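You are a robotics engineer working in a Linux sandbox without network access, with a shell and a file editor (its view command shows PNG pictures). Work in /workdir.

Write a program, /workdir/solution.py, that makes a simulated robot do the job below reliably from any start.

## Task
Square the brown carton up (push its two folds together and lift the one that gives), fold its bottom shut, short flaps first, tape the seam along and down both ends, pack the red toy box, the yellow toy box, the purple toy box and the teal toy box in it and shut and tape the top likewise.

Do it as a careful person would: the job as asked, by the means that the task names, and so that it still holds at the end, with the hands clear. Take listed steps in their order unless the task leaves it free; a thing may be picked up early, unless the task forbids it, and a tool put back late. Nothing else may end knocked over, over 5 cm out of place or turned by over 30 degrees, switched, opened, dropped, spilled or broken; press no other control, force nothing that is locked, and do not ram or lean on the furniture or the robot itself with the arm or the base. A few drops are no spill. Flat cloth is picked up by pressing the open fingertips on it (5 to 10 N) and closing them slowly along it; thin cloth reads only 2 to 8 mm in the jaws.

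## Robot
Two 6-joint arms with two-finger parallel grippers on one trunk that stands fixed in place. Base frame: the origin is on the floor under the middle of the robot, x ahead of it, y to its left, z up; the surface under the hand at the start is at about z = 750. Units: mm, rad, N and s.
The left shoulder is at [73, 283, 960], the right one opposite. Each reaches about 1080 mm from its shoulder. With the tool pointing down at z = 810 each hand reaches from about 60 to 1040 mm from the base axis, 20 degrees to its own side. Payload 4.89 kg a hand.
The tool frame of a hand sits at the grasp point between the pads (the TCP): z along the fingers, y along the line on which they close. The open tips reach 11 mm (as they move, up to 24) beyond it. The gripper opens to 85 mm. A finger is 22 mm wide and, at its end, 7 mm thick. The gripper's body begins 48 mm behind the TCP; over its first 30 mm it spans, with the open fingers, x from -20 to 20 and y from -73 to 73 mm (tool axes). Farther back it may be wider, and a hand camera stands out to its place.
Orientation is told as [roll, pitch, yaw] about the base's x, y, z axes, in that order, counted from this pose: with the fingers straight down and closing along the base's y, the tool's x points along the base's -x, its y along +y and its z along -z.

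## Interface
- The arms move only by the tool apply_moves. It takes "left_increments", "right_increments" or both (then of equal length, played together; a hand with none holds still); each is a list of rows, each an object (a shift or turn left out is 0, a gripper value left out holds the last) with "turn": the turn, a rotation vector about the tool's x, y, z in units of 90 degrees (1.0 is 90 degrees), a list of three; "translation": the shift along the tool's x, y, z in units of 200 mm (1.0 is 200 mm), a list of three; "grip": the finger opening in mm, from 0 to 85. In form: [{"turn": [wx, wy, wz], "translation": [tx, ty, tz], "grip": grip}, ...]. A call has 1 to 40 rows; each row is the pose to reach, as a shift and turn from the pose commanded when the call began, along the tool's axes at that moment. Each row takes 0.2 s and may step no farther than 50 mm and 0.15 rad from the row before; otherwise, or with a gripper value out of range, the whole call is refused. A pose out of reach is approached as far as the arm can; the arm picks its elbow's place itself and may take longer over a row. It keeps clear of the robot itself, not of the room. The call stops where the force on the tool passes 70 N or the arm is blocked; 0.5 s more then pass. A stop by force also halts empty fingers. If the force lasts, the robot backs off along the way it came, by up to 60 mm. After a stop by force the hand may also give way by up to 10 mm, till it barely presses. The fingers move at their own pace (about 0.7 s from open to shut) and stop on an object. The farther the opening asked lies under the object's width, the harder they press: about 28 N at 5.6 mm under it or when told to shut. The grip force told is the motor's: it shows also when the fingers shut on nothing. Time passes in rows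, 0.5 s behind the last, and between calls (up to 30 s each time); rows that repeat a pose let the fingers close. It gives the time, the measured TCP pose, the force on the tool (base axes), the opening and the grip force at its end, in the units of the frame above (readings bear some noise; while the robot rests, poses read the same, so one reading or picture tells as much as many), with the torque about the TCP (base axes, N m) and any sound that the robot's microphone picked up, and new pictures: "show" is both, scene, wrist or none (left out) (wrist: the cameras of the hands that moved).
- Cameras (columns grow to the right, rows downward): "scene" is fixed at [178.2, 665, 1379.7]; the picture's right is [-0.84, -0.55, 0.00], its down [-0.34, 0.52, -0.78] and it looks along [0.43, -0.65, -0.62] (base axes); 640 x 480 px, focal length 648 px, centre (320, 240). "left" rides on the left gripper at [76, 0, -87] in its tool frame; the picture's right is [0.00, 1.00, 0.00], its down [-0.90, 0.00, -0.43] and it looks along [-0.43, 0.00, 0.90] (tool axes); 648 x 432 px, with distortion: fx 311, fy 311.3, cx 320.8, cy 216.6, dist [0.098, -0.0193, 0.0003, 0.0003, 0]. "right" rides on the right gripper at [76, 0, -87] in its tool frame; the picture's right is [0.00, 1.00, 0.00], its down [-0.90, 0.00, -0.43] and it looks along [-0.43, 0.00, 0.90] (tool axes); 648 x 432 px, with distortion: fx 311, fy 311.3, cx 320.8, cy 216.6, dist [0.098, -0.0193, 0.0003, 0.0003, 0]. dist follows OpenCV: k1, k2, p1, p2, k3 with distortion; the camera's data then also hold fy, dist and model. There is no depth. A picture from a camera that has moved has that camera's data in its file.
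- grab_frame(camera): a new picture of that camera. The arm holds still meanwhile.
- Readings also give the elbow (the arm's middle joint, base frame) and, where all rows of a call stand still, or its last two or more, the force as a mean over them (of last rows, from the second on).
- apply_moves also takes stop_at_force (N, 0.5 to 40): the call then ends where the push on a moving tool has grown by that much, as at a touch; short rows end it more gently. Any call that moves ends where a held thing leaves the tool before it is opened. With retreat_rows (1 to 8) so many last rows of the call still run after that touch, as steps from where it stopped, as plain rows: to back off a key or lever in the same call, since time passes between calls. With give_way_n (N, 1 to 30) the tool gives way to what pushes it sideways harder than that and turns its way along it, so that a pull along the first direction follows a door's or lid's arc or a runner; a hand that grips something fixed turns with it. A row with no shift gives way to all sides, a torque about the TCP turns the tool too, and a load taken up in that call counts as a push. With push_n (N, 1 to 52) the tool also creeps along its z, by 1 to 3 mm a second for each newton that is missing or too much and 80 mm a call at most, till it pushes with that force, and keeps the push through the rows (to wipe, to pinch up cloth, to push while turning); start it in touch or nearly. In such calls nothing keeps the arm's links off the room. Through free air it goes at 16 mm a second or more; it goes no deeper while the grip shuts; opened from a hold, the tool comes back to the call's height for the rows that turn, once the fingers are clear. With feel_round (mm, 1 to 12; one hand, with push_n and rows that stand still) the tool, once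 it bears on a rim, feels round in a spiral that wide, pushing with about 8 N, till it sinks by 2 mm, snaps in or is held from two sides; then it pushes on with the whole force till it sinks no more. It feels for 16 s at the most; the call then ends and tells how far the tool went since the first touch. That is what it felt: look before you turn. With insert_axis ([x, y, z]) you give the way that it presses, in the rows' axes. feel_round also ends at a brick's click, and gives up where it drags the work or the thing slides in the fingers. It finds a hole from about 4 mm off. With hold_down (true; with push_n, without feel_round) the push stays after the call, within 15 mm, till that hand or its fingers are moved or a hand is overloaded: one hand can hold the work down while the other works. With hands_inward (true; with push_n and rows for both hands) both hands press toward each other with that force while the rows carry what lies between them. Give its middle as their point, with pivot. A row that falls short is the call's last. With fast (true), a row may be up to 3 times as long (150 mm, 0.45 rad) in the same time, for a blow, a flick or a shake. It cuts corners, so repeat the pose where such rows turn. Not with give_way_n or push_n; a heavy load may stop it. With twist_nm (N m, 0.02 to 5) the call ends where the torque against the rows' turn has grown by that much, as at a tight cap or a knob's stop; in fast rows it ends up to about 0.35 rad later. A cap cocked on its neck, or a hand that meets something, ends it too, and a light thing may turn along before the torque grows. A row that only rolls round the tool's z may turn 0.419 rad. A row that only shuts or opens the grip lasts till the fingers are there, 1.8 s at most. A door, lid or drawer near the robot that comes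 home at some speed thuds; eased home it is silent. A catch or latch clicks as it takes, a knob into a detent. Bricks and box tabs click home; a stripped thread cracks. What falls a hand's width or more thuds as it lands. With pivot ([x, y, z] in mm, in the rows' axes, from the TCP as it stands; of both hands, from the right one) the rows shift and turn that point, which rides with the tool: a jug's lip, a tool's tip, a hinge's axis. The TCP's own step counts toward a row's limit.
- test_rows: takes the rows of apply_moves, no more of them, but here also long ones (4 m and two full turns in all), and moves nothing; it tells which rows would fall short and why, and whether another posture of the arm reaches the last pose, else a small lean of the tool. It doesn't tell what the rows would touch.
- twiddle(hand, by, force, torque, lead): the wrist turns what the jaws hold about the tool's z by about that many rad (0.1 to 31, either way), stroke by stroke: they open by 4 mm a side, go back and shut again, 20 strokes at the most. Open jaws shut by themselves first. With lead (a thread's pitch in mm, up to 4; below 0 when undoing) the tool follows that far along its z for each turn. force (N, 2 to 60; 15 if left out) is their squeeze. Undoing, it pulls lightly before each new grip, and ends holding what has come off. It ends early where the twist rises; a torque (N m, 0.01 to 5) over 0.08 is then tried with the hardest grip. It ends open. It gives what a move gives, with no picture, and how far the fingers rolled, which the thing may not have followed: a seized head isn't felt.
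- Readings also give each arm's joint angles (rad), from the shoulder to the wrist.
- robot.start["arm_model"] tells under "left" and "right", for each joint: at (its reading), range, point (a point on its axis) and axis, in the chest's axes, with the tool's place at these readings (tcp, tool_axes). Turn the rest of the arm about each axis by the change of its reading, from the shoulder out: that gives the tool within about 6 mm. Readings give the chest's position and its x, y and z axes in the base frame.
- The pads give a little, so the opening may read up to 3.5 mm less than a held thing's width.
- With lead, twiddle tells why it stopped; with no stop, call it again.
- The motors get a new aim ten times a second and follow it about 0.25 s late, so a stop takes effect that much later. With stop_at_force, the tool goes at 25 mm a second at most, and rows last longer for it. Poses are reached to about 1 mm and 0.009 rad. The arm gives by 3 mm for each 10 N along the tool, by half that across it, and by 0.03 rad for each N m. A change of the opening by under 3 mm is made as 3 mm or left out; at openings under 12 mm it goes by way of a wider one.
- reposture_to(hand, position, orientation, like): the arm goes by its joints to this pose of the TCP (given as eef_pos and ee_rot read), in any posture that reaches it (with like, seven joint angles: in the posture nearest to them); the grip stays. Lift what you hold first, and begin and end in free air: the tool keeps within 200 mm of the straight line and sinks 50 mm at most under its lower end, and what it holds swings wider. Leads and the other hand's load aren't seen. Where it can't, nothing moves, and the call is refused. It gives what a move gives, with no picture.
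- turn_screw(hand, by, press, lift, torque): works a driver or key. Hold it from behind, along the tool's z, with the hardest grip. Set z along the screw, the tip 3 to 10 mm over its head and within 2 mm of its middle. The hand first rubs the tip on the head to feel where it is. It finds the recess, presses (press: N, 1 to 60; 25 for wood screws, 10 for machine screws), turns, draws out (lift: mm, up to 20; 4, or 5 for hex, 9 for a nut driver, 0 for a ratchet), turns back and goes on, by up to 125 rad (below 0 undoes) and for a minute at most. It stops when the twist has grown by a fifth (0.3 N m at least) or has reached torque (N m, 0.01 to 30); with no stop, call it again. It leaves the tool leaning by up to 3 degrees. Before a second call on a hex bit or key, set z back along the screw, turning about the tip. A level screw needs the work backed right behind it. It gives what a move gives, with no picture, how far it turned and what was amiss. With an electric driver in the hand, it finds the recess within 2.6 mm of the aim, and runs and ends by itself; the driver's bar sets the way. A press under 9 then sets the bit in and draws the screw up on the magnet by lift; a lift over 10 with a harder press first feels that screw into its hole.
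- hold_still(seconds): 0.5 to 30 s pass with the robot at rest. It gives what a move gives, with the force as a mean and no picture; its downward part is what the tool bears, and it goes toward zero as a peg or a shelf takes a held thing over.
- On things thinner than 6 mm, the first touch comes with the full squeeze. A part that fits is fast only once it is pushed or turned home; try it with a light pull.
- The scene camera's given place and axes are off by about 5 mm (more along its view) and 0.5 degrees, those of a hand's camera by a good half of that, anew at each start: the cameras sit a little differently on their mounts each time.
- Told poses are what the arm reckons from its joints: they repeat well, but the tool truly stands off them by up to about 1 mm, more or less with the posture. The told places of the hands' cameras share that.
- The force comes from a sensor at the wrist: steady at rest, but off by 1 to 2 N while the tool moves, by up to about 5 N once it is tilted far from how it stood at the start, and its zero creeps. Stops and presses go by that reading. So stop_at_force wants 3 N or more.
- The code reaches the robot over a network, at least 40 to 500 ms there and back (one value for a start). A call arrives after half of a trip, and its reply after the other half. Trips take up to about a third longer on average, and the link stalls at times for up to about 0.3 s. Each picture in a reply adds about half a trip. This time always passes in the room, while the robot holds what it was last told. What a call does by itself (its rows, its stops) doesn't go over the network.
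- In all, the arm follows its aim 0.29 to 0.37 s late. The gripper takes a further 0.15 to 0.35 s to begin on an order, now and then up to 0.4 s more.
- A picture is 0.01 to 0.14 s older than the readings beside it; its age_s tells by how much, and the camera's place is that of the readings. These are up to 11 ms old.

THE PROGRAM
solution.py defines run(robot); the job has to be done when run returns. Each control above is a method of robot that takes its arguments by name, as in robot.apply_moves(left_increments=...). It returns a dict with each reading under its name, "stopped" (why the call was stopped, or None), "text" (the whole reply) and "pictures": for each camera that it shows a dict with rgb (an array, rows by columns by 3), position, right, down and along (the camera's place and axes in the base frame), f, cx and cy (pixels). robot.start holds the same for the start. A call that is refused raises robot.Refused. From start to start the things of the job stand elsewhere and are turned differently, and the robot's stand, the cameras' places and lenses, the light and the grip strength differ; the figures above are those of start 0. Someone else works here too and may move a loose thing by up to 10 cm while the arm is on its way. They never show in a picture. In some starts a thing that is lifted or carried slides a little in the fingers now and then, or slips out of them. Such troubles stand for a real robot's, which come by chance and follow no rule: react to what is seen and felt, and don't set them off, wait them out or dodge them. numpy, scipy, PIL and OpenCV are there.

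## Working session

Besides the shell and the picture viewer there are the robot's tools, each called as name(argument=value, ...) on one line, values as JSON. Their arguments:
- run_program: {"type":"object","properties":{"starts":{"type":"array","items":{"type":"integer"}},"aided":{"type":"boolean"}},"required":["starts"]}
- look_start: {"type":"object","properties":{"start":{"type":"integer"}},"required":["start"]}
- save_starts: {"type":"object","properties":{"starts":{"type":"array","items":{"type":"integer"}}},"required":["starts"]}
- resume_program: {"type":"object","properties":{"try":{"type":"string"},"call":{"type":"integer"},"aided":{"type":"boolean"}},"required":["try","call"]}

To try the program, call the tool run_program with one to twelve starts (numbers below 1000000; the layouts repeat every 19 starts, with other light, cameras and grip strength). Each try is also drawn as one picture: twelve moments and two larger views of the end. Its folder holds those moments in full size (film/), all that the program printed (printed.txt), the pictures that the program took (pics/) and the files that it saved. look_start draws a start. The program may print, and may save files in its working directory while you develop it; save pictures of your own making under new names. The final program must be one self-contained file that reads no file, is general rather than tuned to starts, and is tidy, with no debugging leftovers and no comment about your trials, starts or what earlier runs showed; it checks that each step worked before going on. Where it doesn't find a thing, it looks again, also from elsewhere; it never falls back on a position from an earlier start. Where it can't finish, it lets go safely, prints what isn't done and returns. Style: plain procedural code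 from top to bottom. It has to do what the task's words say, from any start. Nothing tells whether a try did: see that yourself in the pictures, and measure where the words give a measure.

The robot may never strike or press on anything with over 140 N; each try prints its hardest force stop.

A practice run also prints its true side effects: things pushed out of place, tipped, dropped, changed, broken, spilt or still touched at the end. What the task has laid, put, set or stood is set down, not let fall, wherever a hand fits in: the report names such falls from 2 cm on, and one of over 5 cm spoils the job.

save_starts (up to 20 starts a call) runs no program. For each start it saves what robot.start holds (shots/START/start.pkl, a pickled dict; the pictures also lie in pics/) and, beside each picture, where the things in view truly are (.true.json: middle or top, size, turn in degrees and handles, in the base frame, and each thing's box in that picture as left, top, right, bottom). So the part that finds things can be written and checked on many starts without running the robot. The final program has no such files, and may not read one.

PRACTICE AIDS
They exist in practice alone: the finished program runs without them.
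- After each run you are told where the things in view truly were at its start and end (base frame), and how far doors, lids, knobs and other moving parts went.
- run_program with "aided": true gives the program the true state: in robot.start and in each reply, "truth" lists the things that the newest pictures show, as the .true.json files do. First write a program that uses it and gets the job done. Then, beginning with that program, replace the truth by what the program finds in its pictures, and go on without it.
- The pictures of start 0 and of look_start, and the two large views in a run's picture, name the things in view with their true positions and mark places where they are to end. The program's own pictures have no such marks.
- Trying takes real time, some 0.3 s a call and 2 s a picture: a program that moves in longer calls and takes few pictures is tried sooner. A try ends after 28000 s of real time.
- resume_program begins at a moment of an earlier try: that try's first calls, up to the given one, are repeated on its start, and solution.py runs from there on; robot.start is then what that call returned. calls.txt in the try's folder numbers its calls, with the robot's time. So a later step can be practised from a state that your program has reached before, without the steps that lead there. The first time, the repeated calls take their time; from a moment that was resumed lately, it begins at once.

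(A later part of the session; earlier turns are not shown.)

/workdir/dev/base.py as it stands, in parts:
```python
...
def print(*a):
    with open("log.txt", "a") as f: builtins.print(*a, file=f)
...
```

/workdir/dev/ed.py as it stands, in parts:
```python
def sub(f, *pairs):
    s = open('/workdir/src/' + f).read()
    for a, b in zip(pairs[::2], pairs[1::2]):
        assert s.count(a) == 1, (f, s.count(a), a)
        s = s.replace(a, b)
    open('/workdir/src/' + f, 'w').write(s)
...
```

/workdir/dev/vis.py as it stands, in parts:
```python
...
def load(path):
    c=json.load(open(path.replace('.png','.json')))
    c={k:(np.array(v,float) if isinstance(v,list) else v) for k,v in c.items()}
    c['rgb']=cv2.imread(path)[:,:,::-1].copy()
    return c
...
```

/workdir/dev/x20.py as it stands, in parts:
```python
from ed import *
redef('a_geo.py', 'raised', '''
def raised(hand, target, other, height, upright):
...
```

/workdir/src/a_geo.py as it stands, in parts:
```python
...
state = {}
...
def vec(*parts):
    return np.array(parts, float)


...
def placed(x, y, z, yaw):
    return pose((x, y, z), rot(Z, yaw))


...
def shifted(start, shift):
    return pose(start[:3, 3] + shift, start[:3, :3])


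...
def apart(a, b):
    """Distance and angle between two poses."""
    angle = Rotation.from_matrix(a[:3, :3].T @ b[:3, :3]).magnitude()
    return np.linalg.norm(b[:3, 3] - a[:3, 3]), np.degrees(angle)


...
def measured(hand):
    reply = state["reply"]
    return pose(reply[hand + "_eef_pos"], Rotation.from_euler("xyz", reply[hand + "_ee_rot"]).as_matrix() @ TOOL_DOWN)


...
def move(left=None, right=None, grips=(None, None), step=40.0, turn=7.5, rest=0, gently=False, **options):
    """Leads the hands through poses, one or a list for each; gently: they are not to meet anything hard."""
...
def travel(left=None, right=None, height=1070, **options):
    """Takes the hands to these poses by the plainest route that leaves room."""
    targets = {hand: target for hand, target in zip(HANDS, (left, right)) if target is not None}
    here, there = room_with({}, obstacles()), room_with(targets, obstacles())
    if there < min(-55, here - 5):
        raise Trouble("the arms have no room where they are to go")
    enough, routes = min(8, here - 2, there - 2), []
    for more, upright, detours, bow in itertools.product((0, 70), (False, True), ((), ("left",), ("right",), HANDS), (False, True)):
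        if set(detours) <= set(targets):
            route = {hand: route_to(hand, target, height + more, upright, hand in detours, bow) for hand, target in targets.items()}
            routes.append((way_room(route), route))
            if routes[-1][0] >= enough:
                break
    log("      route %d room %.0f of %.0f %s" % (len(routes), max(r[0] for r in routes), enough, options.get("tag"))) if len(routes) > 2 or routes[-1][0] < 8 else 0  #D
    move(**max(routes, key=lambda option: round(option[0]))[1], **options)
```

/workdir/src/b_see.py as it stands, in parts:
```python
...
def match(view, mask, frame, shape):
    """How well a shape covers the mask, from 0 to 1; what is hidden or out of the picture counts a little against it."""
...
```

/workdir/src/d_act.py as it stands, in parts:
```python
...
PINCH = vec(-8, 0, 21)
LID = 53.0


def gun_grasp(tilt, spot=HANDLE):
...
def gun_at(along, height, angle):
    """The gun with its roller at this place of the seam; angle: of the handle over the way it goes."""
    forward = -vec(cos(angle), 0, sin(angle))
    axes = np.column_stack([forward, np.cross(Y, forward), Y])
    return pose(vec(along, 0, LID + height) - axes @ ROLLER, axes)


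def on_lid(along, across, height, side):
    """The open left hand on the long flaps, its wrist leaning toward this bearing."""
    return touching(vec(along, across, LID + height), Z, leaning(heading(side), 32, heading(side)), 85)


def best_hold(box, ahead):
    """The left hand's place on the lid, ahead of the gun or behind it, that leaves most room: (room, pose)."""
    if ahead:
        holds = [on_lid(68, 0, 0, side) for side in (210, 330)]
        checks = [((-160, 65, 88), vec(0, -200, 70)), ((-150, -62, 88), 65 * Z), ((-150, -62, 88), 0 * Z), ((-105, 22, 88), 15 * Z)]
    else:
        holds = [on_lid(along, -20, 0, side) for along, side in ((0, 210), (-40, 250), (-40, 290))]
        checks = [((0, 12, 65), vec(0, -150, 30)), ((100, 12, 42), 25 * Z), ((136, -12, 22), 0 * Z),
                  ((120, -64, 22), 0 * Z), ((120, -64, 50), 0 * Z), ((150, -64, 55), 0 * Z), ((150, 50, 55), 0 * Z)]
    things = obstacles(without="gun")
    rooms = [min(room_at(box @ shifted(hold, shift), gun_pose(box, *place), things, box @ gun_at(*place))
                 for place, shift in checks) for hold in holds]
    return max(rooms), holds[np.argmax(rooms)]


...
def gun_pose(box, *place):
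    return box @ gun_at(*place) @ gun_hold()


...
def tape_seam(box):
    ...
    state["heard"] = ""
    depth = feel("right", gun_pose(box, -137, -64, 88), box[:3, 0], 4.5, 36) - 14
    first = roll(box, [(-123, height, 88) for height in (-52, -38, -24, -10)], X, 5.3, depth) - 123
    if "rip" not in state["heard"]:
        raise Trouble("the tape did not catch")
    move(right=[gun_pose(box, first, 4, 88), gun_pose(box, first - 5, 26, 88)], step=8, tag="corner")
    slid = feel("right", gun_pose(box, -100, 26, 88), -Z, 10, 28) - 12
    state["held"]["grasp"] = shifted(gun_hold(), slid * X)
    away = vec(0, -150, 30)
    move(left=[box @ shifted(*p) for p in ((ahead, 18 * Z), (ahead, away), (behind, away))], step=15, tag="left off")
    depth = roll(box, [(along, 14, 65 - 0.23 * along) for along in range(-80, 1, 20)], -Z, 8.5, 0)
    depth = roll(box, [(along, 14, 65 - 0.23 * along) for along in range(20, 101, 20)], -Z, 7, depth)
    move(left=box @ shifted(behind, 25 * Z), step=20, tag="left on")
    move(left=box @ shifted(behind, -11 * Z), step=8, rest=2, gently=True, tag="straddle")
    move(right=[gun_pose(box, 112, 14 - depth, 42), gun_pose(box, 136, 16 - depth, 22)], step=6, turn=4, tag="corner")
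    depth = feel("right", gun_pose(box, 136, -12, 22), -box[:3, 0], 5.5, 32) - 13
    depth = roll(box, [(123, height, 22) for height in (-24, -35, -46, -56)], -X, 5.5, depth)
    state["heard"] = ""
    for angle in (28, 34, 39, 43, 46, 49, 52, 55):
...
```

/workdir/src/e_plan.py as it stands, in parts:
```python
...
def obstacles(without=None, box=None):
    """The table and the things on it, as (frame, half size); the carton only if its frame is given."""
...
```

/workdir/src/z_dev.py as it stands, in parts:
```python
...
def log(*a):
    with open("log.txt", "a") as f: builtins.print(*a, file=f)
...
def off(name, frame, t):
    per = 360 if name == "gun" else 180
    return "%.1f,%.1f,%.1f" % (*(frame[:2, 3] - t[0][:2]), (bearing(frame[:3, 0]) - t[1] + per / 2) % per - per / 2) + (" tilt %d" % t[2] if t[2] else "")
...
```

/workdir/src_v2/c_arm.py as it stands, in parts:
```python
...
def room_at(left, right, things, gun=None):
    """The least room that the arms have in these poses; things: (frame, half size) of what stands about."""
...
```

```bash
cd /workdir; sed -n 312,400p runs/081_start136/log.txt | cut -c1-200; echo; sed -n 432,470p runs/081_start174/log.txt | cut -c1-200; echo; sed -n 425,470p runs/081_start149/log.txt | cut -c1-200
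```

```text
      carton 0 0.96/703
      here 26
#397 t888 look down | L 433,12,1070 F-0,-1,0 w85 | R 320,-580,1118 F0,-0,0 w85
      found purple 0.95 452,16,128 
#400 t896 over toy | L 468,28,941 F-0,-1,0 w72
#401 t900 near toy | L 467,28,845 F-0,-0,0 w72
      found purple 0.98 452,13,128 
#404 t905 down | L 468,28,776 F-0,-0,1 w72
#405 t908 shut | L 468,28,776 F0,-0,1 w51
#406 t909 lift | L 468,28,806 F0,-0,-1 w51
#409 t921 to carton | L 711,-56,1021 F-0,-1,-0 w44 STOP row 6 (left hand): the held thing left the tool; [sync] TXT heard: thud
TROUBLE the purple toy box slipped out of the fingers
#410 t922  | R 320,-580,1164 F-0,1,0 w85
#411 t924  | L 711,-56,1066 F-0,-1,-0 w46
#413 t930  | L 320,580,1120 F-0,-1,0 w46 | R 320,-580,1120 F-0,0,0 w85
#415 t937 look at carton | L 458,-47,1002 F-0,0,1 w85 | R 712,-348,1003 F-1,0,-1 w85
      carton 0 0.96/703
#418 t942 look down | L 658,-136,1036 F-0,-0,-0 w85 | R 320,-580,1120 F-0,-0,0 w85
      inside 0
#420 t945 look down | L 591,-163,1096 F-0,-1,-1 w85 | R 320,-580,1120 F0,0,-0 w85
      inside 0
#422 t950 look down | L 626,-128,1096 F-1,-1,0 w85 | R 320,-580,1120 F-0,0,0 w85
      inside 0
#424 t954 look down | L 691,-55,1070 F-0,-1,0 w85 | R 320,-580,1120 F-0,0,0 w85
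      found purple 0.95 704,-48,39 
#426 t955 look down | L 684,-47,1069 F0,-1,-0 w85 | R 320,-580,1120 F-0,0,-0 w85
      found purple 0.95 704,-48,39 
#428 t959 lookout | L 392,170,1155 F-0,-0,-0 w85 | R 392,-400,1155 F-0,0,-0 w85
#432 t966 look at carton | L 459,-47,1002 F-0,0,1 w85 | R 713,-349,1003 F-1,0,-1 w85
      carton 0 0.96/702
      here -9
      best -0 [ 627.8 -179.3  803. ] -50
#435 t972 beside | L 512,-37,863 F0,0,1 w0 | R 731,-297,863 F-0,1,-1 w0
#436 t976 near | L 530,-59,813 F-0,0,1 w0 | R 713,-275,814 F-0,1,-1 w0
#437 t977 squeeze | L 535,-65,812 e2/0.1 F-4,5,2 w0 | R 708,-270,813 e3/0.3 F3,-3,-2 w0
#438 t980 turn | L 538,-80,822 e2/0.4 F-4,6,0 w0 | R 709,-286,824 e3/0.3 F3,-3,-3 w0
#439 t982 set down | L 538,-80,812 e2/0.2 F-5,6,3 w0 | R 710,-286,813 e4/0.3 F4,-4,-1 w0
#440 t983 loose | L 534,-75,813 F-0,0,1 w0 | R 714,-291,813 F-1,2,-1 w0
#441 t984 free | L 514,-52,862 F-0,0,1 w0 | R 733,-314,863 F-1,2,-2 w0
#442 t989 look at carton | L 461,-62,1002 F-0,0,1 w85 | R 713,-364,1003 F-1,0,-1 w85
      carton 0 0.96/704
#445 t994 look down | L 684,-48,1070 F-0,-1,0 w85 | R 320,-580,1120 F-0,0,0 w85
      found purple 0.95 704,-48,40 
#447 t998 over toy | L 692,-32,940 F-1,-1,0 w72
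#448 t1002 near toy | L 692,-33,896 F-0,-1,1 w72 STOP row 5 (left hand): touch; the commanded pose now lies on the row's line, as far along as the tool got
TROUBLE an arm met something
#449 t1003  | R 320,-580,1166 F-1,1,-0 w85
#450 t1004  | L 693,-32,941 F-0,-1,-0 w72
#452 t1011  | L 317,578,1122 e4/0.5 F0,-1,-0 w72 | R 320,-581,1120 F-0,-0,0 w85
#453 t1015 lookout | L 390,168,1154 e3/0.6 F-1,-0,0 w85 | R 392,-400,1156 F-1,0,-0 w85
#457 t1022 look at carton | L 458,-61,1001 F-0,-0,1 w85 | R 713,-362,1004 e2/0.4 F-1,0,-1 w85
      carton 0 0.96/701
      here -1
      best 4 [ 625.7 -176.4  803. ] -50
#460 t1028 look down | L 683,-49,1069 F-1,-1,0 w85 | R 320,-580,1120 F-0,1,-0 w85
      found purple 0.95 704,-48,40 
#462 t1032 over toy | L 692,-32,940 F-1,-1,0 w72
#463 t1036 near toy | L 693,-33,896 F-0,-1,0 w72 STOP row 5 (left hand): touch; the commanded pose now lies on the row's line, as far along as the tool got
TROUBLE an arm met something
#464 t1037  | R 320,-580,1165 F-0,-0,-0 w85
#465 t1038  | L 693,-32,940 F-0,-1,-0 w72
#467 t1045  | L 318,578,1122 e4/0.7 F-0,-1,-0 w72 | R 320,-581,1120 F-0,0,1 w85
#468 t1049 lookout | L 390,168,1154 e4/0.7 F-0,-0,0 w85 | R 392,-400,1155 F-0,0,-0 w85
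#472 t1056 look at carton | L 458,-60,1001 e2/0.6 F-0,0,2 w85 | R 713,-363,1005 e3/0.4 F-1,1,-1 w85
      carton 0 0.96/699
      here -1
      best 4 [ 625.7 -176.6  803. ] -50
#475 t1062 look down | L 683,-48,1070 F-0,-1,-0 w85 | R 320,-580,1119 F-0,0,-0 w85
      found purple 0.95 704,-48,40 
#477 t1066 over toy | L 691,-32,940 F-0,-1,0 w72
#478 t1070 near toy | L 692,-32,896 F0,-0,0 w72 STOP row 5 (left hand): touch; the commanded pose now lies on the row's line, as far along as the tool got
TROUBLE an arm met something
#479 t1071  | R 320,-580,1164 F-1,0,-1 w85
#480 t1072  | L 693,-31,941 F0,-1,0 w72
#482 t1079  | L 318,579,1121 e3/0.2 F-0,-1,-0 w72 | R 320,-580,1120 F0,1,1 w85
#483 t1083 lookout | L 391,168,1154 e2/0.6 F-0,-0,0 w85 | R 392,-400,1155 F-0,-0,-0 w85
#487 t1089 look at carton | L 458,-60,1002 F0,0,1 w85 | R 713,-362,1004 e2/0.4 F-1,1,-1 w85
      carton 0 0.95/698
      here -1
      best 4 [ 625.4 -176.6  803. ] -50
#490 t1096 look down | L 683,-48,1070 F-1,-1,0 w85 | R 320,-579,1119 F-0,1,0 w85
      found purple 0.95 704,-48,40 
#492 t1099 over toy | L 691,-33,940 F-0,-1,1 w72
#493 t1104 near toy | L 692,-32,845 F0,-1,1 w72
      found purple 0.98 706,-49,39 
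#496 t1109 down | L 692,-32,775 F-0,-0,1 w72
#497 t1112 shut | L 692,-32,776 F-0,-0,1 w51
#498 t1113 lift | L 691,-32,805 F-0,-1,-1 w51
#500 t1122 to carton | L 710,-69,1021 F-0,0,-1 w51

#575 t1481 None | R 645,-95,1072 e3/0.8 F0,2,3 w22 TXT heard: rip
      [-20.0, 14.0, 70.0] d -0.5 F [-0.7  0.6  7.2] w22.0
#576 t1483 None | R 622,-67,1067 e2/1.0 F0,2,3 w22 TXT heard: rip
      [0.0, 14.0, 65.0] d 0.1 F [-0.9  0.7  7.8] w22.0
#577 t1486 None | R 600,-40,1061 e2/1.2 F0,2,3 w22 TXT heard: rip
      [20.0, 14.0, 60.0] d 0.5 F [-0.8  0.7  7.4] w22.0
#578 t1488 None | R 578,-13,1054 e1/1.0 F0,2,2 w22 TXT heard: rip
      [40.0, 14.0, 56.0] d 0.3 F [-0.7  0.6  6.5] w22.0
#579 t1490 None | R 555,14,1046 e1/1.2 F-0,2,2 w22 TXT heard: rip
      [60.0, 14.0, 51.0] d 0.5 F [-0.5  0.8  6.2] w22.0
#580 t1493 None | R 534,40,1038 F-0,2,1 w22 TXT heard: rip
      [80.0, 14.0, 47.0] d 0.9 F [-0.5  0.9  5.2] w22.0
#581 t1495 None | R 524,52,1032 F-0,2,2 w22 TXT right hand out of reach, approached as far as the arm can: row 3 (row 3: the arm would meet the other arm; short by 4.0 mm and 0.017 rad)
#582 t1496 None | R 524,53,1032 F-1,2,1 w22 TXT right hand out of reach, approached as far as the arm can: row 1 (row 1: the arm would meet the other arm; short by 5.0 mm and 0.0 rad)
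#583 t1497 None | R 524,53,1032 F-0,2,1 w22 TXT right hand out of reach, approached as far as the arm can: row 1 (row 1: the arm would meet the other arm; short by 5.0 mm and 0.0 rad)
#584 t1498 None | R 524,53,1032 F-0,2,1 w22 TXT right hand out of reach, approached as far as the arm can: row 1 (row 1: the arm would meet the other arm; short by 5.0 mm and 0.0 rad)
#585 t1500 None | R 524,53,1032 F-0,2,1 w22 TXT right hand out of reach, approached as far as the arm can: row 1 (row 1: the arm would meet the other arm; short by 5.0 mm and 0.0 rad)
TROUBLE the right arm does not reach its way
#586 t1501  | R 534,40,1038 F-1,4,6 w22
#587 t1503  | R 497,34,1056 e2/1.4 F0,2,-5 w22
#588 t1505  | L 824,-16,939 F-0,-0,0 w85
      route 1 room -3 of -5 other away
#590 t1512 other away | L 321,580,1121 F0,-0,1 w85
#591 t1518 over place | R 861,-327,1120 e10/0.8 F0,2,-4 w22 TXT heard: snap
#592 t1523 over place | R 1002,-466,834 e15/0.7 F1,2,-4 w22
#593 t1526 lower | R 1002,-467,785 e14/1.6 F1,2,-1 w22
#594 t1528 free | R 1000,-469,784 e15/1.4 F1,3,-2 w22
      felt 7.5 at 8.7
#600 t1540 open | R 1000,-468,778 e12/1.5 F1,2,-1 w46
#601 t1542 up | R 1001,-470,895 e15/1.1 F1,3,-1 w46
#603 t1550  | L 322,580,1121 F0,-0,-0 w85 | R 323,-582,1112 e9/0.9 F2,1,-1 w46
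#605 t1557 look at carton | L 491,10,1003 F0,1,1 w85 | R 742,-294,994 e9/1.2 F2,2,-0 w85
      carton 4 0.69/302 0.90/464 0.76/360 0.93/482 0.94/485
      lid 90 [91.7 91. ]
      tape 00001111111111111
#608 t1564 lookout | L 393,170,1156 F-0,0,-0 w85 | R 396,-402,1149 e7/1.2 F1,1,-1 w85
#612 t1572 look at carton | L 491,8,1004 F-0,2,2 w85 | R 742,-294,994 e9/1.3 F2,2,-0 w85
      carton 0 0.94/486
      here -29

#564 t1218 shut | R 996,-482,778 F-0,-1,2 w22
#565 t1221 lift | R 998,-480,847 F1,-2,-4 w22
#567 t1231 show | L 586,-35,1156 F1,2,-1 w85 | R 727,-143,1196 F1,-2,-4 w22
      grasp 0.72 [39.8 -8.  -0.3]
#569 t1235 left waits | L 776,68,941 F1,1,0 w85
#570 t1238 beside | R 846,-234,1011 F1,-1,-3 w22
#571 t1241 left over | L 654,-90,936 F1,1,-0 w85
#572 t1245 straddle | L 654,-91,868 e8/0.8 F-0,-1,16 w88
#573 t1246 free | R 835,-227,1010 F1,-2,-3 w22
#578 t1253 None | R 821,-216,1010 e2/1.3 F5,-4,-3 w22 TXT heard: rip
      felt 4.2 at 19.6
#579 t1254 None | R 821,-216,1021 e2/1.3 F4,-4,-4 w22 TXT heard: snap, rip
      [-123, -52, 88] d 5.6 F [-3.8  0.1 -0.5] w21.9
#580 t1256 None | R 820,-215,1036 e2/1.5 F5,-5,-4 w22 TXT heard: rip
      [-123, -38, 88] d 7.1 F [-4.7 -0.1 -0.9] w21.9
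#581 t1257 None | R 819,-215,1050 e3/1.6 F5,-5,-4 w22 TXT heard: rip
      [-123, -24, 88] d 7.7 F [-4.7 -0.2 -0.9] w21.9
      [-123, -10, 88] d 8.3 F [-4.5 -0.1  0.9] w21.9
#583 t1260 corner | R 821,-216,1100 F1,-2,-4 w22 TXT heard: rip
#584 t1262 free | R 806,-204,1100 F1,-2,-4 w22
TROUBLE the right hand did not meet what it felt for
#596 t1277  | R 784,-231,1100 F1,-2,-4 w22
#597 t1278  | L 645,-68,897 F0,1,-0 w85 STOP row 3 (left hand): the held thing left the tool; [sync]
#598 t1279  | L 645,-68,898 F1,1,-1 w85
#600 t1286 other away | L 320,580,1120 F-0,-0,0 w85
#601 t1292 over place | R 910,-385,1129 F1,-2,-3 w22 TXT heard: snap
#602 t1297 over place | R 992,-487,848 F0,-2,-3 w22
#603 t1300 lower | R 992,-487,797 F0,-2,-3 w22
#604 t1301 free | R 991,-489,795 F1,-1,-3 w22
      felt 7.0 at 19.9
#622 t1326 open | R 990,-489,777 e2/0.8 F1,-2,0 w46
#623 t1328 up | R 990,-489,895 F-0,-2,1 w46
#625 t1334  | L 320,580,1120 F-0,-1,0 w85 | R 320,-579,1120 F0,-0,0 w46
#627 t1341 look at carton | L 518,-49,1003 F0,1,-0 w85 | R 782,-318,1003 F-1,-4,3 w85
      carton 4 0.69/313 0.89/476 0.75/373 0.90/472 0.95/502
      lid 90 [90.4 90.4]
      tape 00000000000001111
#630 t1346 lookout | L 392,170,1155 F-0,-1,0 w85 | R 392,-400,1154 F-0,-1,0 w85
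#634 t1352 look at carton | L 516,-47,1003 F1,1,-0 w85 | R 780,-316,1003 F-1,-3,3 w85
      carton 0 0.95/502
      here 17
      best 22 [ 703.9 -126.5  803. ] 142
#638 t1372 look down | L 320,580,1120 F-0,-0,-0 w85 | R 882,-416,1035 F1,0,-1 w85
      found gun 0.89 1014,-422,55 
#640 t1377 over gun | R 990,-488,868 F0,-2,2 w55
      found gun 0.62 1016,-423,55 
```

```bash
cd /workdir; sed -n 1,103p src/z_dev.py | grep -n "def report" -A22; grep -hE "^#[0-9]+ t[0-9]+ (lookout|look down|look at carton|beside|over toy|over gun|over short|show|to carton|over place|other away|over folds|fork over|over flat|left waits) " runs/07[589]*/log.txt runs/081*/log.txt | grep -oE "^#[0-9]+ t[0-9]+ [a-z ]+\||e[0-9]+/[0-9.]+" | grep -oE "^e[0-9]+" | sort | uniq -c; for d in runs/07[589]* runs/081*; do n=$(grep -E "^#[0-9]+ t[0-9]+ (lookout|look down|look at carton) " $d/log.txt | grep -cE " e[0-9]+/"); [ $n -gt 0 ] && echo $d $n; done
```

```text
47:def report(tag, hands=HANDS, last=True):
48-    r = state["reply"]
49-    known = ("time", "left_", "right_", "chest", "pictures", "truth", "left joints", "right joints", "stopped in", "hardest press", "stops so far")
50-    extra = [l for l in r["text"].split("\n") if l and not l.startswith(known)]
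51-    if not ((last and tag is not None) or extra or r["stopped"]): return
52-    s = "#%d t%.0f %s" % (state["robot"].n, r["time"], tag)
53-    f = lambda v, p="%.0f": ",".join(p % x for x in v)
54-    for h in hands:
55-        M = measured(h); d, a = apart(M, state[h])
56-        s += " | %s %s%s F%s w%.0f" % (h[0].upper(), f(M[:3, 3]), " e%.0f/%.1f" % (d, a) if d > 2 or a > 0.8 else "", f(force(h)), opening(h))
57-    if r["stopped"]: s += " STOP " + str(r["stopped"]).replace("the force on the tool changed by as much as was asked", "touch").replace("stopped in ", "").replace("the commanded pose is now the measured one", "[sync]")[:150]
58-    if extra: s += " TXT " + " / ".join(extra)[:200]
59-    log(s)
60-def flaps(n0):
61-    return " ".join("%s%s=%d" % (n.split()[2][0], n.split()[3][0].upper(), t["now"]) for n, t in sorted(TRUTH.items(), key=lambda k: k[0].split()[::-1]) if "now" in t and t["at"] > n0 and (abs(t["now"]) > 2 or "wall" in n))
62-def peek(*cams):
63-    if not TRUTH: return
64-    n0 = state["robot"].n
65-    for c in cams or ("scene",): state["robot"].grab_frame(camera=c)
66-    log("      peek #%d" % state["robot"].n, flaps(n0 - 2))
67-def true_place(name, n0):
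68-    t = TRUTH.get({"flat": "brown carton", "gun": "red tape gun"}.get(name, NAMES[name]))
69-    if not t or t["at"] <= n0: return None
      1 e1
      4 e10
      2 e12
      2 e14
      1 e15
    139 e2
     79 e3
     17 e4
      2 e5
      1 e6
      3 e7
      1 e8
      5 e9
runs/075_start39 6
runs/075_start40 3
runs/075_start42 5
runs/075_start43 1
runs/075_start46 1
runs/075_start47 2
runs/075_start48 1
runs/075_start51 1
runs/078_start52 7
runs/078_start54 1
runs/078_start59 2
runs/078_start60 11
runs/078_start63 2
runs/079_start117 1
runs/079_start66 3
runs/079_start68 1
runs/079_start70 4
runs/079_start75 1
runs/079_start79 10
runs/079_start92 2
runs/079_start98 47
runs/081_start111 9
runs/081_start136 18
runs/081_start149 4
runs/081_start155 5
runs/081_start174 15
runs/081_start71 10
runs/081_start72 1
runs/081_start86 1
runs/081_start89 17
```

```bash
cd /workdir; grep -nE "here|best|====" runs/081_start174/log.txt | tail -22;  sed -n 470,530p runs/081_start174/log.txt | cut -c1-170
```

```text
207:      best 22 [ 671.5 -191.4  876. ] -70
229:      here 19
230:      best 24 [ 670.2 -185.3  828. ] 111
240:==== #286 t739 cpu48 turn the carton over
244:      here -10
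245:      best 23 [ 631.5 -164.4  803. ] -50
275:==== #340 t875 cpu52 pack the red toy box
279:      here 22
300:==== #383 t981 cpu54 pack the yellow toy box
304:      here 27
325:==== #426 t1089 cpu55 pack the purple toy box
329:      here 27
350:==== #469 t1193 cpu57 pack the teal toy box
357:      here 3
358:      best 16 [ 657.5 -111.4  803. ] 129
388:==== #527 t1350 cpu72 fold its top shut
395:      here 16
396:      best 21 [ 656.6 -109.4  803. ] 129
470:      here -29
471:      best 11 [ 671.5 -164.4  803. ] 135
564:==== #707 t1823 cpu108 tape its top
567:==== #710 t1831 cpu109 put the tape gun back
      here -29
      best 11 [ 671.5 -164.4  803. ] 135
#615 t1596 beside | L 544,18,863 F-0,1,2 w0 | R 760,-241,854 e9/1.1 F1,2,-1 w0
#616 t1600 near | L 562,-5,813 F0,2,2 w0 | R 740,-219,805 e9/1.0 F2,1,-1 w0
#617 t1602 squeeze | L 566,-9,813 e5/0.4 F-8,12,3 w0 | R 737,-215,806 e7/0.6 F9,-7,-3 w0
#618 t1605 turn | L 571,-74,821 e5/0.5 F-9,11,0 w0 | R 762,-261,815 e8/0.8 F10,-8,-3 w0
#619 t1607 set down | L 571,-73,813 e5/0.3 F-9,11,4 w0 | R 762,-261,806 e6/1.0 F9,-9,2 w0
#620 t1609 loose | L 568,-70,813 F0,1,2 w0 | R 765,-263,804 e10/1.2 F1,2,0 w0
#621 t1611 free | L 546,-48,863 F-0,1,2 w0 | R 787,-285,854 e10/1.1 F1,2,-1 w0
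#622 t1616 look at carton | L 495,-62,1003 F0,0,2 w85 | R 774,-339,992 e10/1.0 F1,1,-1 w85
      carton 0 0.95/492
#626 t1624 look down | L 321,581,1121 F0,0,1 w85 | R 885,-414,1024 e12/1.2 F1,1,-0 w85
      found gun 0.90 1023,-400,55 
#628 t1629 over gun | R 998,-462,854 e14/1.1 F1,2,-0 w55
      found gun 0.61 1023,-405,55 
#631 t1636 down | R 998,-462,773 e7/0.7 F-0,2,14 w56
#632 t1640 shut | R 998,-463,777 e3/0.7 F0,-1,18 w22
#633 t1643 lift | R 999,-459,833 e15/1.0 F0,3,-5 w22
#635 t1654 show | L 561,-53,1158 F0,2,2 w85 | R 693,-178,1189 e8/1.0 F1,3,-5 w22
      grasp 0.72 [38.7  1.9 -0.1]
#637 t1658 left waits | L 763,24,942 F0,0,1 w85
#638 t1662 beside | R 796,-282,992 e10/1.0 F0,3,-5 w22
#639 t1665 left over | L 621,-117,936 F1,1,1 w85
#640 t1669 straddle | L 621,-117,869 e9/0.3 F-2,2,18 w86
#641 t1671 free | R 786,-273,991 e9/0.9 F0,3,-5 w22
#645 t1678 None | R 778,-264,992 e8/0.8 F4,0,-5 w22 TXT heard: rip
      felt 4.4 at 12.9
#646 t1680 None | R 778,-264,1003 e9/0.8 F3,0,-6 w22 TXT heard: rip
      [-123, -52, 88] d -1.1 F [-4.   0.1 -0.4] w22.0
#647 t1682 None | R 778,-264,1018 e8/0.8 F3,-0,-6 w22 TXT heard: snap, rip
      [-123, -38, 88] d 0.2 F [-4.2  0.1 -0.7] w22.0
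#648 t1684 None | R 777,-263,1032 e8/1.0 F4,-0,-5 w22 TXT heard: rip
      [-123, -24, 88] d 1.2 F [-4.8 -0.1 -0.2] w22.0
#649 t1685 None | R 777,-263,1045 e9/1.1 F4,-1,-5 w22 TXT heard: rip
      [-123, -10, 88] d 1.7 F [-4.9  0.2 -0.4] w22.0
#650 t1687 corner | R 780,-265,1081 e9/0.9 F0,3,-5 w22
#651 t1689 free | R 761,-247,1082 e8/0.9 F0,3,-5 w22
#655 t1696 None | R 761,-248,1071 e6/1.0 F1,3,-1 w22 TXT heard: rip
      felt 10.5 at 13.5
#657 t1703 left off | L 815,-73,901 F0,0,-0 w85
#658 t1706 None | R 735,-223,1073 e5/1.1 F1,2,5 w22 TXT heard: rip
      [-80.0, 14.0, 83.0] d 0.0 F [-1.1  0.1 10.3] w22.0
#659 t1708 None | R 709,-196,1073 e5/0.8 F1,2,2 w22 TXT heard: rip
      [-60.0, 14.0, 79.0] d -0.9 F [-0.5  0.1  7.3] w22.0
#660 t1710 None | R 683,-170,1072 e5/0.8 F1,2,2 w22 TXT heard: rip, rip
      [-40.0, 14.0, 74.0] d -0.3 F [-0.5  0.3  6.7] w22.0
#661 t1713 None | R 657,-145,1069 e4/0.3 F0,2,3 w22 TXT heard: rip
      [-20.0, 14.0, 70.0] d 0.6 F [-0.5  0.8  7.6] w22.0
#662 t1715 None | R 631,-119,1065 e3/0.4 F0,2,2 w22 TXT heard: rip
      [0.0, 14.0, 65.0] d 1.0 F [-0.5  0.3  7. ] w22.0
#663 t1718 None | R 605,-94,1060 e3/0.2 F0,3,2 w22 TXT heard: rip
      [20.0, 14.0, 60.0] d 1.8 F [-0.2  0.1  7.1] w22.0
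#664 t1720 None | R 580,-68,1054 e3/0.5 F-0,3,1 w22 TXT heard: rip
      [40.0, 14.0, 56.0] d 1.7 F [0.3 0.6 5.6] w22.0
#665 t1723 None | R 556,-44,1046 F-0,2,0 w22 TXT heard: rip
      [60.0, 14.0, 51.0] d 2.5 F [0.2 0.7 5.1] w22.0
#666 t1725 None | R 531,-20,1037 F-1,3,1 w22 TXT heard: rip
      [80.0, 14.0, 47.0] d 3.4 F [0.7 0.8 5.9] w22.0
#667 t1728 None | R 507,4,1027 F-0,2,1 w22 TXT heard: rip
      [100.0, 14.0, 42.0] d 4.0 F [0.2 0.7 5.6] w22.0
#668 t1730 left on | L 709,-179,896 F1,0,1 w85
```

```bash
cd /workdir; for s in 89 71 111; do echo == $s; grep -nE "STOP|reach|TROUBLE" runs/081_start$s/log.txt | cut -c1-210; grep -E "^#[0-9]+ t[0-9]+ (lookout|look down|look at carton) " runs/081_start$s/log.txt | grep -E " e[0-9]+/" | cut -c1-140; done
```

```text
== 89
37:#38 t96 left away | L 407,-28,824 F-2,-1,-2 w0 STOP row 4 (right hand): the held thing left the tool; [sync]
121:#146 t362 to level | L 320,580,1155 F0,0,0 w0 | R 406,-491,1048 F0,0,0 w0 STOP row 4 (right hand): the held thing left the tool; [sync] TXT heard: thud
122:TROUBLE the tape gun slipped out of the fingers
145:#172 t420 show | L 396,409,1207 F-1,-1,0 w85 | R 430,-425,1220 F-1,0,1 w0 STOP row 21 (right hand): the held thing left the tool; [sync] TXT heard: thud
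146:TROUBLE the tape gun slipped out of the fingers
192:#232 t547 left off | L 410,-195,963 F-1,-1,-1 w85 STOP row 4 (left hand): the held thing left the tool; [sync]
373:TROUBLE the teal toy box has been moved
479:#628 t1415 left off | L 418,-195,891 F-1,-1,-1 w85 STOP row 4 (left hand): the held thing left the tool; [sync]
#281 t658 look at carton | L 514,55,1075 F-1,-1,-2 w85 | R 262,-192,1074 e3/0.2 F-0,2,1 w85
#284 t664 look down | L 319,580,1119 F0,-0,0 w85 | R 399,-470,1068 e2/0.4 F0,-1,-0 w85
#289 t674 lookout | L 392,170,1154 F0,0,-0 w85 | R 391,-400,1153 e2/0.3 F0,-0,-0 w85
#293 t682 look at carton | L 513,55,1075 F-1,-1,-2 w85 | R 262,-193,1074 e2/0.2 F0,2,1 w85
#303 t715 look at carton | L 448,96,1076 F-2,-1,-1 w85 | R 447,-297,1074 e2/0.3 F0,0,0 w85
#342 t795 look down | L 388,133,1069 F0,-0,0 w85 | R 319,-579,1117 e3/0.4 F1,0,0 w85
#374 t868 look down | L 542,-98,1095 F0,-0,0 w85 | R 320,-580,1118 e2/0.5 F0,-0,0 w85
#383 t882 look down | L 312,292,1068 F0,-0,-0 w85 | R 320,-579,1118 e3/0.2 F0,0,0 w85
#415 t951 look down | L 542,-98,1095 F0,0,-0 w85 | R 319,-580,1118 e2/0.3 F1,0,-0 w85
#417 t954 lookout | L 391,170,1154 F0,0,-0 w85 | R 391,-399,1153 e2/0.2 F0,-0,-0 w85
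#424 t966 look down | L 517,223,1070 F0,0,-0 w85 | R 319,-580,1118 e2/0.5 F0,0,0 w85
#456 t1036 look down | L 542,-98,1096 F1,-0,-0 w85 | R 319,-580,1118 e2/0.2 F0,0,0 w85
#465 t1050 look down | L 253,163,1069 F1,-0,-0 w85 | R 320,-579,1118 e2/0.5 F0,0,-0 w85
#476 t1078 lookout | L 392,170,1155 F0,0,-1 w85 | R 392,-400,1153 e2/0.2 F0,-0,-0 w85
#483 t1089 look down | L 354,188,1070 F1,0,0 w85 | R 319,-579,1118 e2/0.3 F0,0,0 w85
#518 t1166 look down | L 542,-98,1096 F0,-0,-0 w85 | R 320,-580,1118 e2/0.3 F1,0,-0 w85
#586 t1324 look down | L 318,580,1119 e2/0.2 F1,-0,-0 w85 | R 407,-468,1068 F0,-0,-0 w85
== 71
38:#38 t100 over | R 537,-422,894 F-1,1,1 w44 STOP row 7 (right hand): the held thing left the tool; [sync]
139:#174 t413 left off | L 537,-172,963 F-1,-0,-1 w85 STOP row 4 (left hand): the held thing left the tool; [sync]
283:#355 t816 to carton | L 416,-115,1055 F-0,0,-0 w45 STOP row 15 (left hand): the held thing left the tool; [sync] TXT heard: thud
284:TROUBLE the yellow toy box slipped out of the fingers
#230 t535 look down | L 318,580,1121 e2/0.3 F-0,-0,0 w85 | R 551,-671,1069 F-1,0,1 w85
#266 t622 lookout | L 392,170,1156 F-0,-0,0 w85 | R 393,-402,1154 e2/0.3 F-1,1,-0 w85
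#270 t628 look at carton | L 482,-86,1028 F-0,-0,1 w85 | R 487,-482,1027 e2/0.4 F-2,4,0 w85
#281 t655 look at carton | L 482,-86,1028 F-0,-0,1 w85 | R 486,-481,1026 e2/0.4 F-2,3,0 w85
#288 t665 look at carton | L 480,-88,1002 F0,-1,1 w85 | R 492,-483,1001 e2/0.4 F-1,3,-0 w85
#303 t698 look down | L 434,-72,1070 F-0,0,0 w85 | R 321,-582,1119 e3/0.4 F-1,1,0 w85
#333 t771 look at carton | L 551,-46,1003 F0,0,1 w85 | R 418,-417,1001 e2/0.1 F-1,3,0 w85
#337 t778 look down | L 565,-222,1034 F0,0,1 w85 | R 321,-582,1118 e3/0.3 F-1,1,0 w85
#339 t782 lookout | L 391,171,1156 F-1,-0,-0 w85 | R 393,-402,1154 e2/0.3 F-1,0,0 w85
#346 t794 look down | L 447,88,1070 F-0,-0,0 w85 | R 320,-582,1118 e3/0.3 F-0,1,-0 w85
== 111
50:#63 t157 left away | L 758,-104,824 F1,-1,-0 w0 STOP row 4 (right hand): the held thing left the tool; [sync]
153:#194 t503 left off | L 628,-148,964 F0,-1,-1 w85 STOP row 4 (left hand): the held thing left the tool; [sync]
446:#594 t1493 left off | L 650,-50,891 F0,-1,-1 w85 STOP row 4 (left hand): the held thing left the tool; [sync]
#290 t741 lookout | L 392,170,1155 F-0,-0,-1 w85 | R 392,-400,1153 e2/0.3 F1,0,1 w85
#325 t828 look down | L 517,-128,1070 F0,-0,-0 w85 | R 320,-580,1118 e2/0.5 F1,0,1 w85
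#356 t903 look down | L 614,-143,1087 F0,-0,-1 w85 | R 320,-580,1118 e2/0.4 F1,0,0 w85
#375 t947 look down | L 375,0,1070 F0,-0,-0 w85 | R 320,-581,1118 e2/0.3 F1,1,0 w85
#415 t1041 look down | L 601,17,1069 F0,-0,-0 w85 | R 320,-581,1118 e2/0.5 F1,0,0 w85
#448 t1123 look down | L 594,-156,1087 F0,0,-1 w85 | R 321,-581,1118 e2/0.4 F0,1,0 w85
#450 t1128 lookout | L 392,170,1155 F-0,0,-1 w85 | R 393,-401,1153 e2/0.5 F1,0,1 w85
#457 t1141 look down | L 697,170,1069 F0,-0,-0 w85 | R 320,-580,1118 e2/0.6 F1,1,0 w85
#488 t1216 look down | L 594,-156,1086 F-0,0,-1 w85 | R 320,-581,1118 e2/0.4 F1,2,0 w85
```

```bash
cd /workdir; cat > dev/offs.py <<'E'
import glob,re,collections
tags="lookout|look down|look at carton|beside|over toy|over gun|over short|show|to carton|over place|other away|over folds|fork over|over flat|left waits|to level"
c=collections.Counter(); n=collections.Counter()
for f in sorted(glob.glob("runs/07[589]*/log.txt")+glob.glob("runs/081*/log.txt")):
    dirty=set()
    for l in open(f):
        if "STOP" in l or "out of reach" in l: dirty={"L","R"}
        m=re.match(r"#\d+ t\d+ (%s) \|"%tags,l)
        if m and not dirty:
            n[m[1]]+=1
            for h,e,a in re.findall(r"([LR]) [-\d,]+ e(\d+)/([\d.]+)",l):
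                c[m[1],h,e]+=1
print(n); print(sorted(c.items()))
E
python3 dev/offs.py; grep -hE "STOP" runs/07[589]*/log.txt runs/081*/log.txt | sed -E 's/^#[0-9]+ t[0-9]+ ([a-zA-Z0-9 ]*)\|.*STOP row [0-9]+/\1/' | cut -c1-90 | sort | uniq -c | sort -rn | head -30
```

```text
Counter({'look down': 258, 'look at carton': 104, 'lookout': 54, 'over folds': 48, 'fork over': 48, 'over flat': 8})
[]
     87 left off  (left hand): the held thing left the tool; [sync]
     41 left away  (right hand): the held thing left the tool; [sync]
     13 over  (right hand): the held thing left the tool; [sync]
      6 near  (left hand): touch; the commanded pose now lies on the row's line, as far along as t
      4 to carton  (left hand): the held thing left the tool; [sync] TXT heard: thud
      4 over place  (right hand): the held thing left the tool; [sync] TXT heard: thud
      3 show  (right hand): the held thing left the tool; [sync] TXT heard: thud
      3 near toy  (left hand): touch; the commanded pose now lies on the row's line, as far along 
      2 to level  (right hand): the held thing left the tool; [sync] TXT heard: thud
      2   (left hand): the held thing left the tool; [sync]
      1 to level  (right hand): the held thing left the tool; [sync] TXT heard: thud, thud
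      1 to carton  (left hand): the held thing left the tool; [sync]
      1 to 104  (right hand): the held thing left the tool; [sync]
      1 over toy  (left hand): the force on the tool passed its limit at 70 N (the readings are fr
      1 over place  (right hand): the held thing left the tool; [sync] TXT heard: thud, thud
      1 over place  (right hand): the held thing left the tool; [sync]
      1 in  (left hand): touch; the commanded pose now lies on the row's line, as far along as the
      1 down  (right hand): touch; the commanded pose now lies on the row's line, as far along as 
```

```bash
cd /workdir; cat dev/ed.py; cat dev/x21.py | head -20; cat dev/dry.py; cat src/build.py; cat dev/lint.py; cat dev/sum.sh
```

```text
def sub(f, *pairs):
    s = open('/workdir/src/' + f).read()
    for a, b in zip(pairs[::2], pairs[1::2]):
        assert s.count(a) == 1, (f, s.count(a), a)
        s = s.replace(a, b)
    open('/workdir/src/' + f, 'w').write(s)
def redef(f, name, text):
    import re
    s = open('/workdir/src/' + f).read()
    m = re.search(r'^def %s\(.*?(?=^\S|\Z)' % name, s, re.S | re.M)
    m = re.search(r'^def %s\(.*?\n\n\n' % name, s + '\n\n', re.S | re.M)
    assert m, name
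    s = s[:m.start()] + (text.strip('\n') + '\n\n\n' if text else '') + s[m.end():]
    open('/workdir/src/' + f, 'w').write(s)
from ed import *
sub('d_act.py', '''    if feel(hand, near, -Z, 7, clear + 18) < clear - 12:
        state["fallen"][held["name"]] = place
    state["held"], state["places"][held["name"]] = None, place
''', '''    lies_level = feel(hand, near, -Z, 7, clear + 18) > clear - 12
    state["held"], state["places" if lies_level else "fallen"][held["name"]] = None, place
''')
sub('e_plan.py', '''          "gun": [(pose(45 * X), vec(110, 62, 29)), (pose((-93, -17, 0)), vec(62, 12, 18))],
          **{toy: [(pose(), vec(26, 48, 20))] for toy in TOYS}}
''', '''          "gun": [(pose(45 * X), vec(110, 62, 29)), (pose((-93, -17, 0)), vec(62, 12, 18))]}
''',
'''    things = [(frame @ part, half) for name, frame in state["places"].items() if name != without for part, half in BLOCKS.get(name, [])]
''', '''    places = {name: frame for name, frame in state["places"].items() if name != without}
    things = [(frame @ part, half) for name, frame in places.items() for part, half in BLOCKS.get(name, [])]
    things += [(frame, TOY_FORMS[frame[2, 3]][0].max(0)) for name, frame in places.items() if name in TOYS]
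''')
# kinematic dry run of all layouts: tightest room per tag
import glob,sys,pickle,time,multiprocessing as mp
exec(''.join(open(f).read() for f in sorted(glob.glob('/workdir/src/[a-h]_*.py'))))
L=pickle.load(open('/workdir/dev/layouts.pkl','rb'))
G={2:(516,-671),3:(1016,-428),5:(466,-521),6:(466,-471),8:(416,-521),9:(416,-521),11:(516,-521),12:(466,-421),14:(566,-671),15:(516,-621),17:(566,-621),18:(466,-521)}
for k,g in G.items(): L[k]['gun']=placed(*g,779,55 if k==3 else 10)
np.set_printoptions(precision=0,suppress=True)
OUT=[]; W={'left':85,'right':85}; T={}; PH=['']
def log(*a):
    if a[0].startswith('      best'): OUT.append('[%s %s@%.0f,%.0f,%s]'%(PH[0],a[0].split()[1],a[1][0],a[1][1],a[2]))
found=audit=true_grasp=keep=check_in_place=check_toy_in_hand=lambda *a,**k:None
def move(left=None,right=None,grips=(None,None),step=40,turn=7.5,tag='',**o):
    ways={h:(w if isinstance(w,list) else [w]) for h,w in zip(HANDS,(left,right)) if w is not None}
    if not ways: return
    things=obstacles()
    if tag in ('lookout','to level','look down','look at carton','over gun','over toy','show','other away','over place') and 'box' in state and state['box'][2,3] in (LYING,STANDING,UPRIGHT): things=things+[(f,h+(0,0,0)) for f,h in obstacles(box=state['box'])[-1:]]
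    if tag in ('down','lift','up','free','over folds','in','pop','crease','off','fork','to 104','open','out','left away','drag'): things=things[1:]
    worst=(99,'')
    for row in rows_through(ways,30,7):
        r=room_with(row,things)
        if r<worst[0]: worst=(r,state['why'])
    state.update({h:w[-1] for h,w in ways.items()})
    if worst[0]<(LIM if tag!='fold' else -7) and not (worst[1].startswith('thing') and tag in('down','lift','up','free','lower')): OUT.append('%s/%s:%.0f%s'%(PH[0],tag,*worst))
def feel(hand,start,way,push,reach): move_hand(hand,[start,shifted(start,way*reach/2)],tag='free'); state['heard']='rip'; return reach-14
def roll(box,places,inward,push,depth): move(right=[gun_pose(box,*p) for p in places],tag='roll'); return 0
def opening(h): return 51
def take_hold(name,width,grasp): state['held']={"hand":hand_for(name),"name":name,"width":width,"grasp":grasp,"from":state["places"].pop(name)}
def grab(c): return {'camera':np.eye(4)}
def coloured(*a): return 0
def find_in(v,n): return 1,T[n]
def find_leaflet(v): return 1,T['leaflet']
def fit(s,m,start,steps): return 1,start
def measured(h): return state[h]
def glance(): look_out(LOOKOUTS[0])
def look_again(*a): state['views']=None; carton_sights()
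import os; QUICK=os.environ.get('QUICK')
LIM=float(sys.argv[1])
def job(k):
    OUT.clear(); T.clear(); T.update(L[k]); state.clear(); t0=time.time()
    state.update(heard='',held=None,views=None,loose={'gun',*TOYS},fallen={},mounts={},places={},barred={h:[] for h in HANDS},taped=set(),lids={STANDING:(0,0,0),UPRIGHT:(0,0,0)},left=pose((702,345,1016),TOOL_DOWN),right=pose((590,-281,1086),TOOL_DOWN))
    def ph(p): PH[0]=p
    ph('know'); get_to_know_the_table(); look_again(); ph('sq'); state['angle']=0; b0=facing(state['box']); OUT.append('[sq %.0f]'%least(squaring_room(b0),-99)); square_up()
    if sum(apart(b0,state['box']))>1: OUT.append('DRAG'); look_again(); square_up()
    if QUICK: return '%d '%k+' '.join(OUT)
    state['box']=at_height(facing(state['box']),790)@pose(-10*X); look_again(); state['angle']=30; square_up(); state['box']=at_height(state['box'],LYING)
    def over(): roll_over(); state['box']=rolled(state['box']); look_again()
    def close(n):
        ph('fold'+n); h=state['box'][2,3]; fold_shut(); state['lids'][h]=(86,43,43); look_again(); ph('tape'+n); tape(); look_again(); state['taped'].add(h); gun_is_back()
    ph('roll1'); over(); close('1'); ph('roll2'); over(); ph('roll3'); over()
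    for c in TOYS: ph(c); pack(c); look_down('left',state['box'][:3,3],(180,140,220),0)
    close('2'); travel(resting('left'),resting('right'))
    return '%d (%.0fs): '%(k,time.time()-t0)+' '.join(o for o in OUT if V or o[0]!='[')
V=len(sys.argv)>2 and sys.argv[2]=='v'
ks=[int(a) for a in sys.argv[3:]] or range(19)
with mp.Pool() as p:
    for s in p.imap(job,ks): print(s,flush=True)
import sys,re,glob,os
# build.py dev main.py [state.pkl] | build.py final
mode=sys.argv[1]
saved=open(sys.argv[3],'rb').read() if len(sys.argv)>3 else None
os.chdir('/workdir/src')
parts=sorted(glob.glob('[a-h]_*.py'))
if mode=='dev': parts+=['z_dev.py']+[a for a in sys.argv[2:3] if a!='-']
out=[]
for p in parts:
    for l in open(p).read().split('\n')[:-1]:
        if mode=='final':
            if l.endswith('#D'):
                m=re.match(r'(.*?); (peek|audit|true_grasp|mark|state\["why"\] =)',l)
                if not m or re.match(r'\s*(log|found|why|mark)\b',l): continue
                l=m.group(1)
            l=re.sub(r', tag=("[^"]*"|None|tag)','',l)
        elif l=='SAVED = None' and saved: l='SAVED = %r'%saved
        out.append(l)
open('/workdir/solution.py','w').write('\n'.join(out).rstrip('\n')+'\n')
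compile(open('/workdir/solution.py').read(),'s','exec'); print('ok',len(out))
import symtable,builtins,ast,re,sys
src=open('/workdir/solution.py').read()
top=symtable.symtable(src,'s','exec')
defined={s.get_name() for s in top.get_symbols() if s.is_assigned() or s.is_imported()}|set(dir(builtins))
used=set()
def walk(t):
    for s in t.get_symbols():
        n=s.get_name()
        if s.is_referenced() and (s.is_global()): 
            used.add(n)
            if n not in defined: print('undefined',n,'in',t.get_name())
    for c in t.get_children(): walk(c)
walk(top)
print('unused globals',[s.get_name() for s in top.get_symbols() if s.get_name() not in used and not s.is_referenced()])
print('long',[i+1 for i,l in enumerate(src.split('\n')) if len(l)>140])
#!/bin/bash
# summary of the last n runs
for d in $(ls -d /workdir/runs/*/ | tail -${1:-1}); do echo "## $(basename $d): $(grep '====' $d/log.txt | tail -1)"; grep -h "${2:-TROUBLE\|MOVED\|STOP}" $d/log.txt | grep -v "held thing left" | cut -c1-${3:-170} | head -${4:-6}; done
```

```bash
cd /workdir; cp -r src src_v3; cat > dev/x22.py <<'E'
from ed import *
sub('a_geo.py', '''    move(**max(routes, key=lambda option: round(option[0]))[1], **options)
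''', '''    move(**max(routes, key=lambda option: round(option[0]))[1], **options)
    # After a stop the commanded pose is known only roughly; in free air it can be read off.
    state.update({hand: measured(hand) for hand in targets if apart(state[hand], measured(hand))[0] > 2})
''')
sub('d_act.py', '''        checks = [((0, 12, 65), vec(0, -150, 30)), ((100, 12, 42), 25 * Z), ((136, -12, 22), 0 * Z),
''', '''        checks = [((0, 12, 65), ASIDE), ((100, 12, 42), ASIDE), ((100, 12, 42), 25 * Z), ((136, -12, 22), 0 * Z),
''',
'''LID = 53.0
''','''LID = 53.0
ASIDE = vec(0, -150, 30)
''',
'''    away = vec(0, -150, 30)
    move(left=[box @ shifted(*p) for p in ((ahead, 18 * Z), (ahead, away), (behind, away))], step=15, tag="left off")
''','''    move(left=[box @ shifted(*p) for p in ((ahead, 18 * Z), (ahead, ASIDE), (behind, ASIDE))], step=15, tag="left off")
''')
E
cd dev; python3 x22.py; cd ..; cat > dev/c174.py <<'E'
import glob,pickle,sys
exec(''.join(open(f).read() for f in sorted(glob.glob('/workdir/src/[a-h]_*.py'))))
log=lambda *a:print(*a)
s=pickle.load(open('/workdir/runs/081_start174/state_527.pkl','rb'))
state.update(s if isinstance(s,dict) else s[0])
box=placed(656.6,-109.4,803,129)
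things=obstacles(without='gun')
for along,side in ((0,210),(-40,250),(-40,290)):
    hold=on_lid(along,-20,0,side)
    for place,shift in [((0,12,65),ASIDE),((60,12,51),ASIDE),((80,12,47),ASIDE),((100,12,42),ASIDE),((100,12,42),25*Z),((136,-12,22),0*Z),((120,-64,22),0*Z),((150,50,55),0*Z)]:
        r=room_at(box@shifted(hold,shift),gun_pose(box,*place),things,box@gun_at(*place))
        print(along,side,place,shift,round(r),state['why'], (box@shifted(hold,shift))[:3,3].round())
E
python3 dev/c174.py
```

```text
0 210 (0, 12, 65) [   0. -150.   30.] -79 Lfar [785.  -1. 901.]
0 210 (60, 12, 51) [   0. -150.   30.] -79 Lfar [785.  -1. 901.]
0 210 (80, 12, 47) [   0. -150.   30.] -79 Lfar [785.  -1. 901.]
0 210 (100, 12, 42) [   0. -150.   30.] -79 Lfar [785.  -1. 901.]
0 210 (100, 12, 42) [ 0.  0. 25.] -36 arms [669. -96. 896.]
0 210 (136, -12, 22) [0. 0. 0.] -74 arms [669. -96. 871.]
0 210 (120, -64, 22) [0. 0. 0.] -36 arms [669. -96. 871.]
0 210 (150, 50, 55) [0. 0. 0.] -27 Lfar [669. -96. 871.]
-40 250 (0, 12, 65) [   0. -150.   30.] -72 Lfar [811. -35. 901.]
-40 250 (60, 12, 51) [   0. -150.   30.] -72 Lfar [811. -35. 901.]
-40 250 (80, 12, 47) [   0. -150.   30.] -72 Lfar [811. -35. 901.]
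-40 250 (100, 12, 42) [   0. -150.   30.] -72 Lfar [811. -35. 901.]
-40 250 (100, 12, 42) [ 0.  0. 25.] -29 arms [ 694. -129.  896.]
-40 250 (136, -12, 22) [0. 0. 0.] -69 arms [ 694. -129.  871.]
-40 250 (120, -64, 22) [0. 0. 0.] -32 arms [ 694. -129.  871.]
-40 250 (150, 50, 55) [0. 0. 0.] -9 Lfar [ 694. -129.  871.]
-40 290 (0, 12, 65) [   0. -150.   30.] 18 Lfar [812. -37. 901.]
-40 290 (60, 12, 51) [   0. -150.   30.] 18 Lfar [812. -37. 901.]
-40 290 (80, 12, 47) [   0. -150.   30.] 18 Lfar [812. -37. 901.]
-40 290 (100, 12, 42) [   0. -150.   30.] -16 arms [812. -37. 901.]
-40 290 (100, 12, 42) [ 0.  0. 25.] 27 arms [ 696. -131.  896.]
-40 290 (136, -12, 22) [0. 0. 0.] 18 arms [ 696. -131.  871.]
-40 290 (120, -64, 22) [0. 0. 0.] 17 Rmast [ 696. -131.  871.]
-40 290 (150, 50, 55) [0. 0. 0.] 14 arms [ 696. -131.  871.]
```

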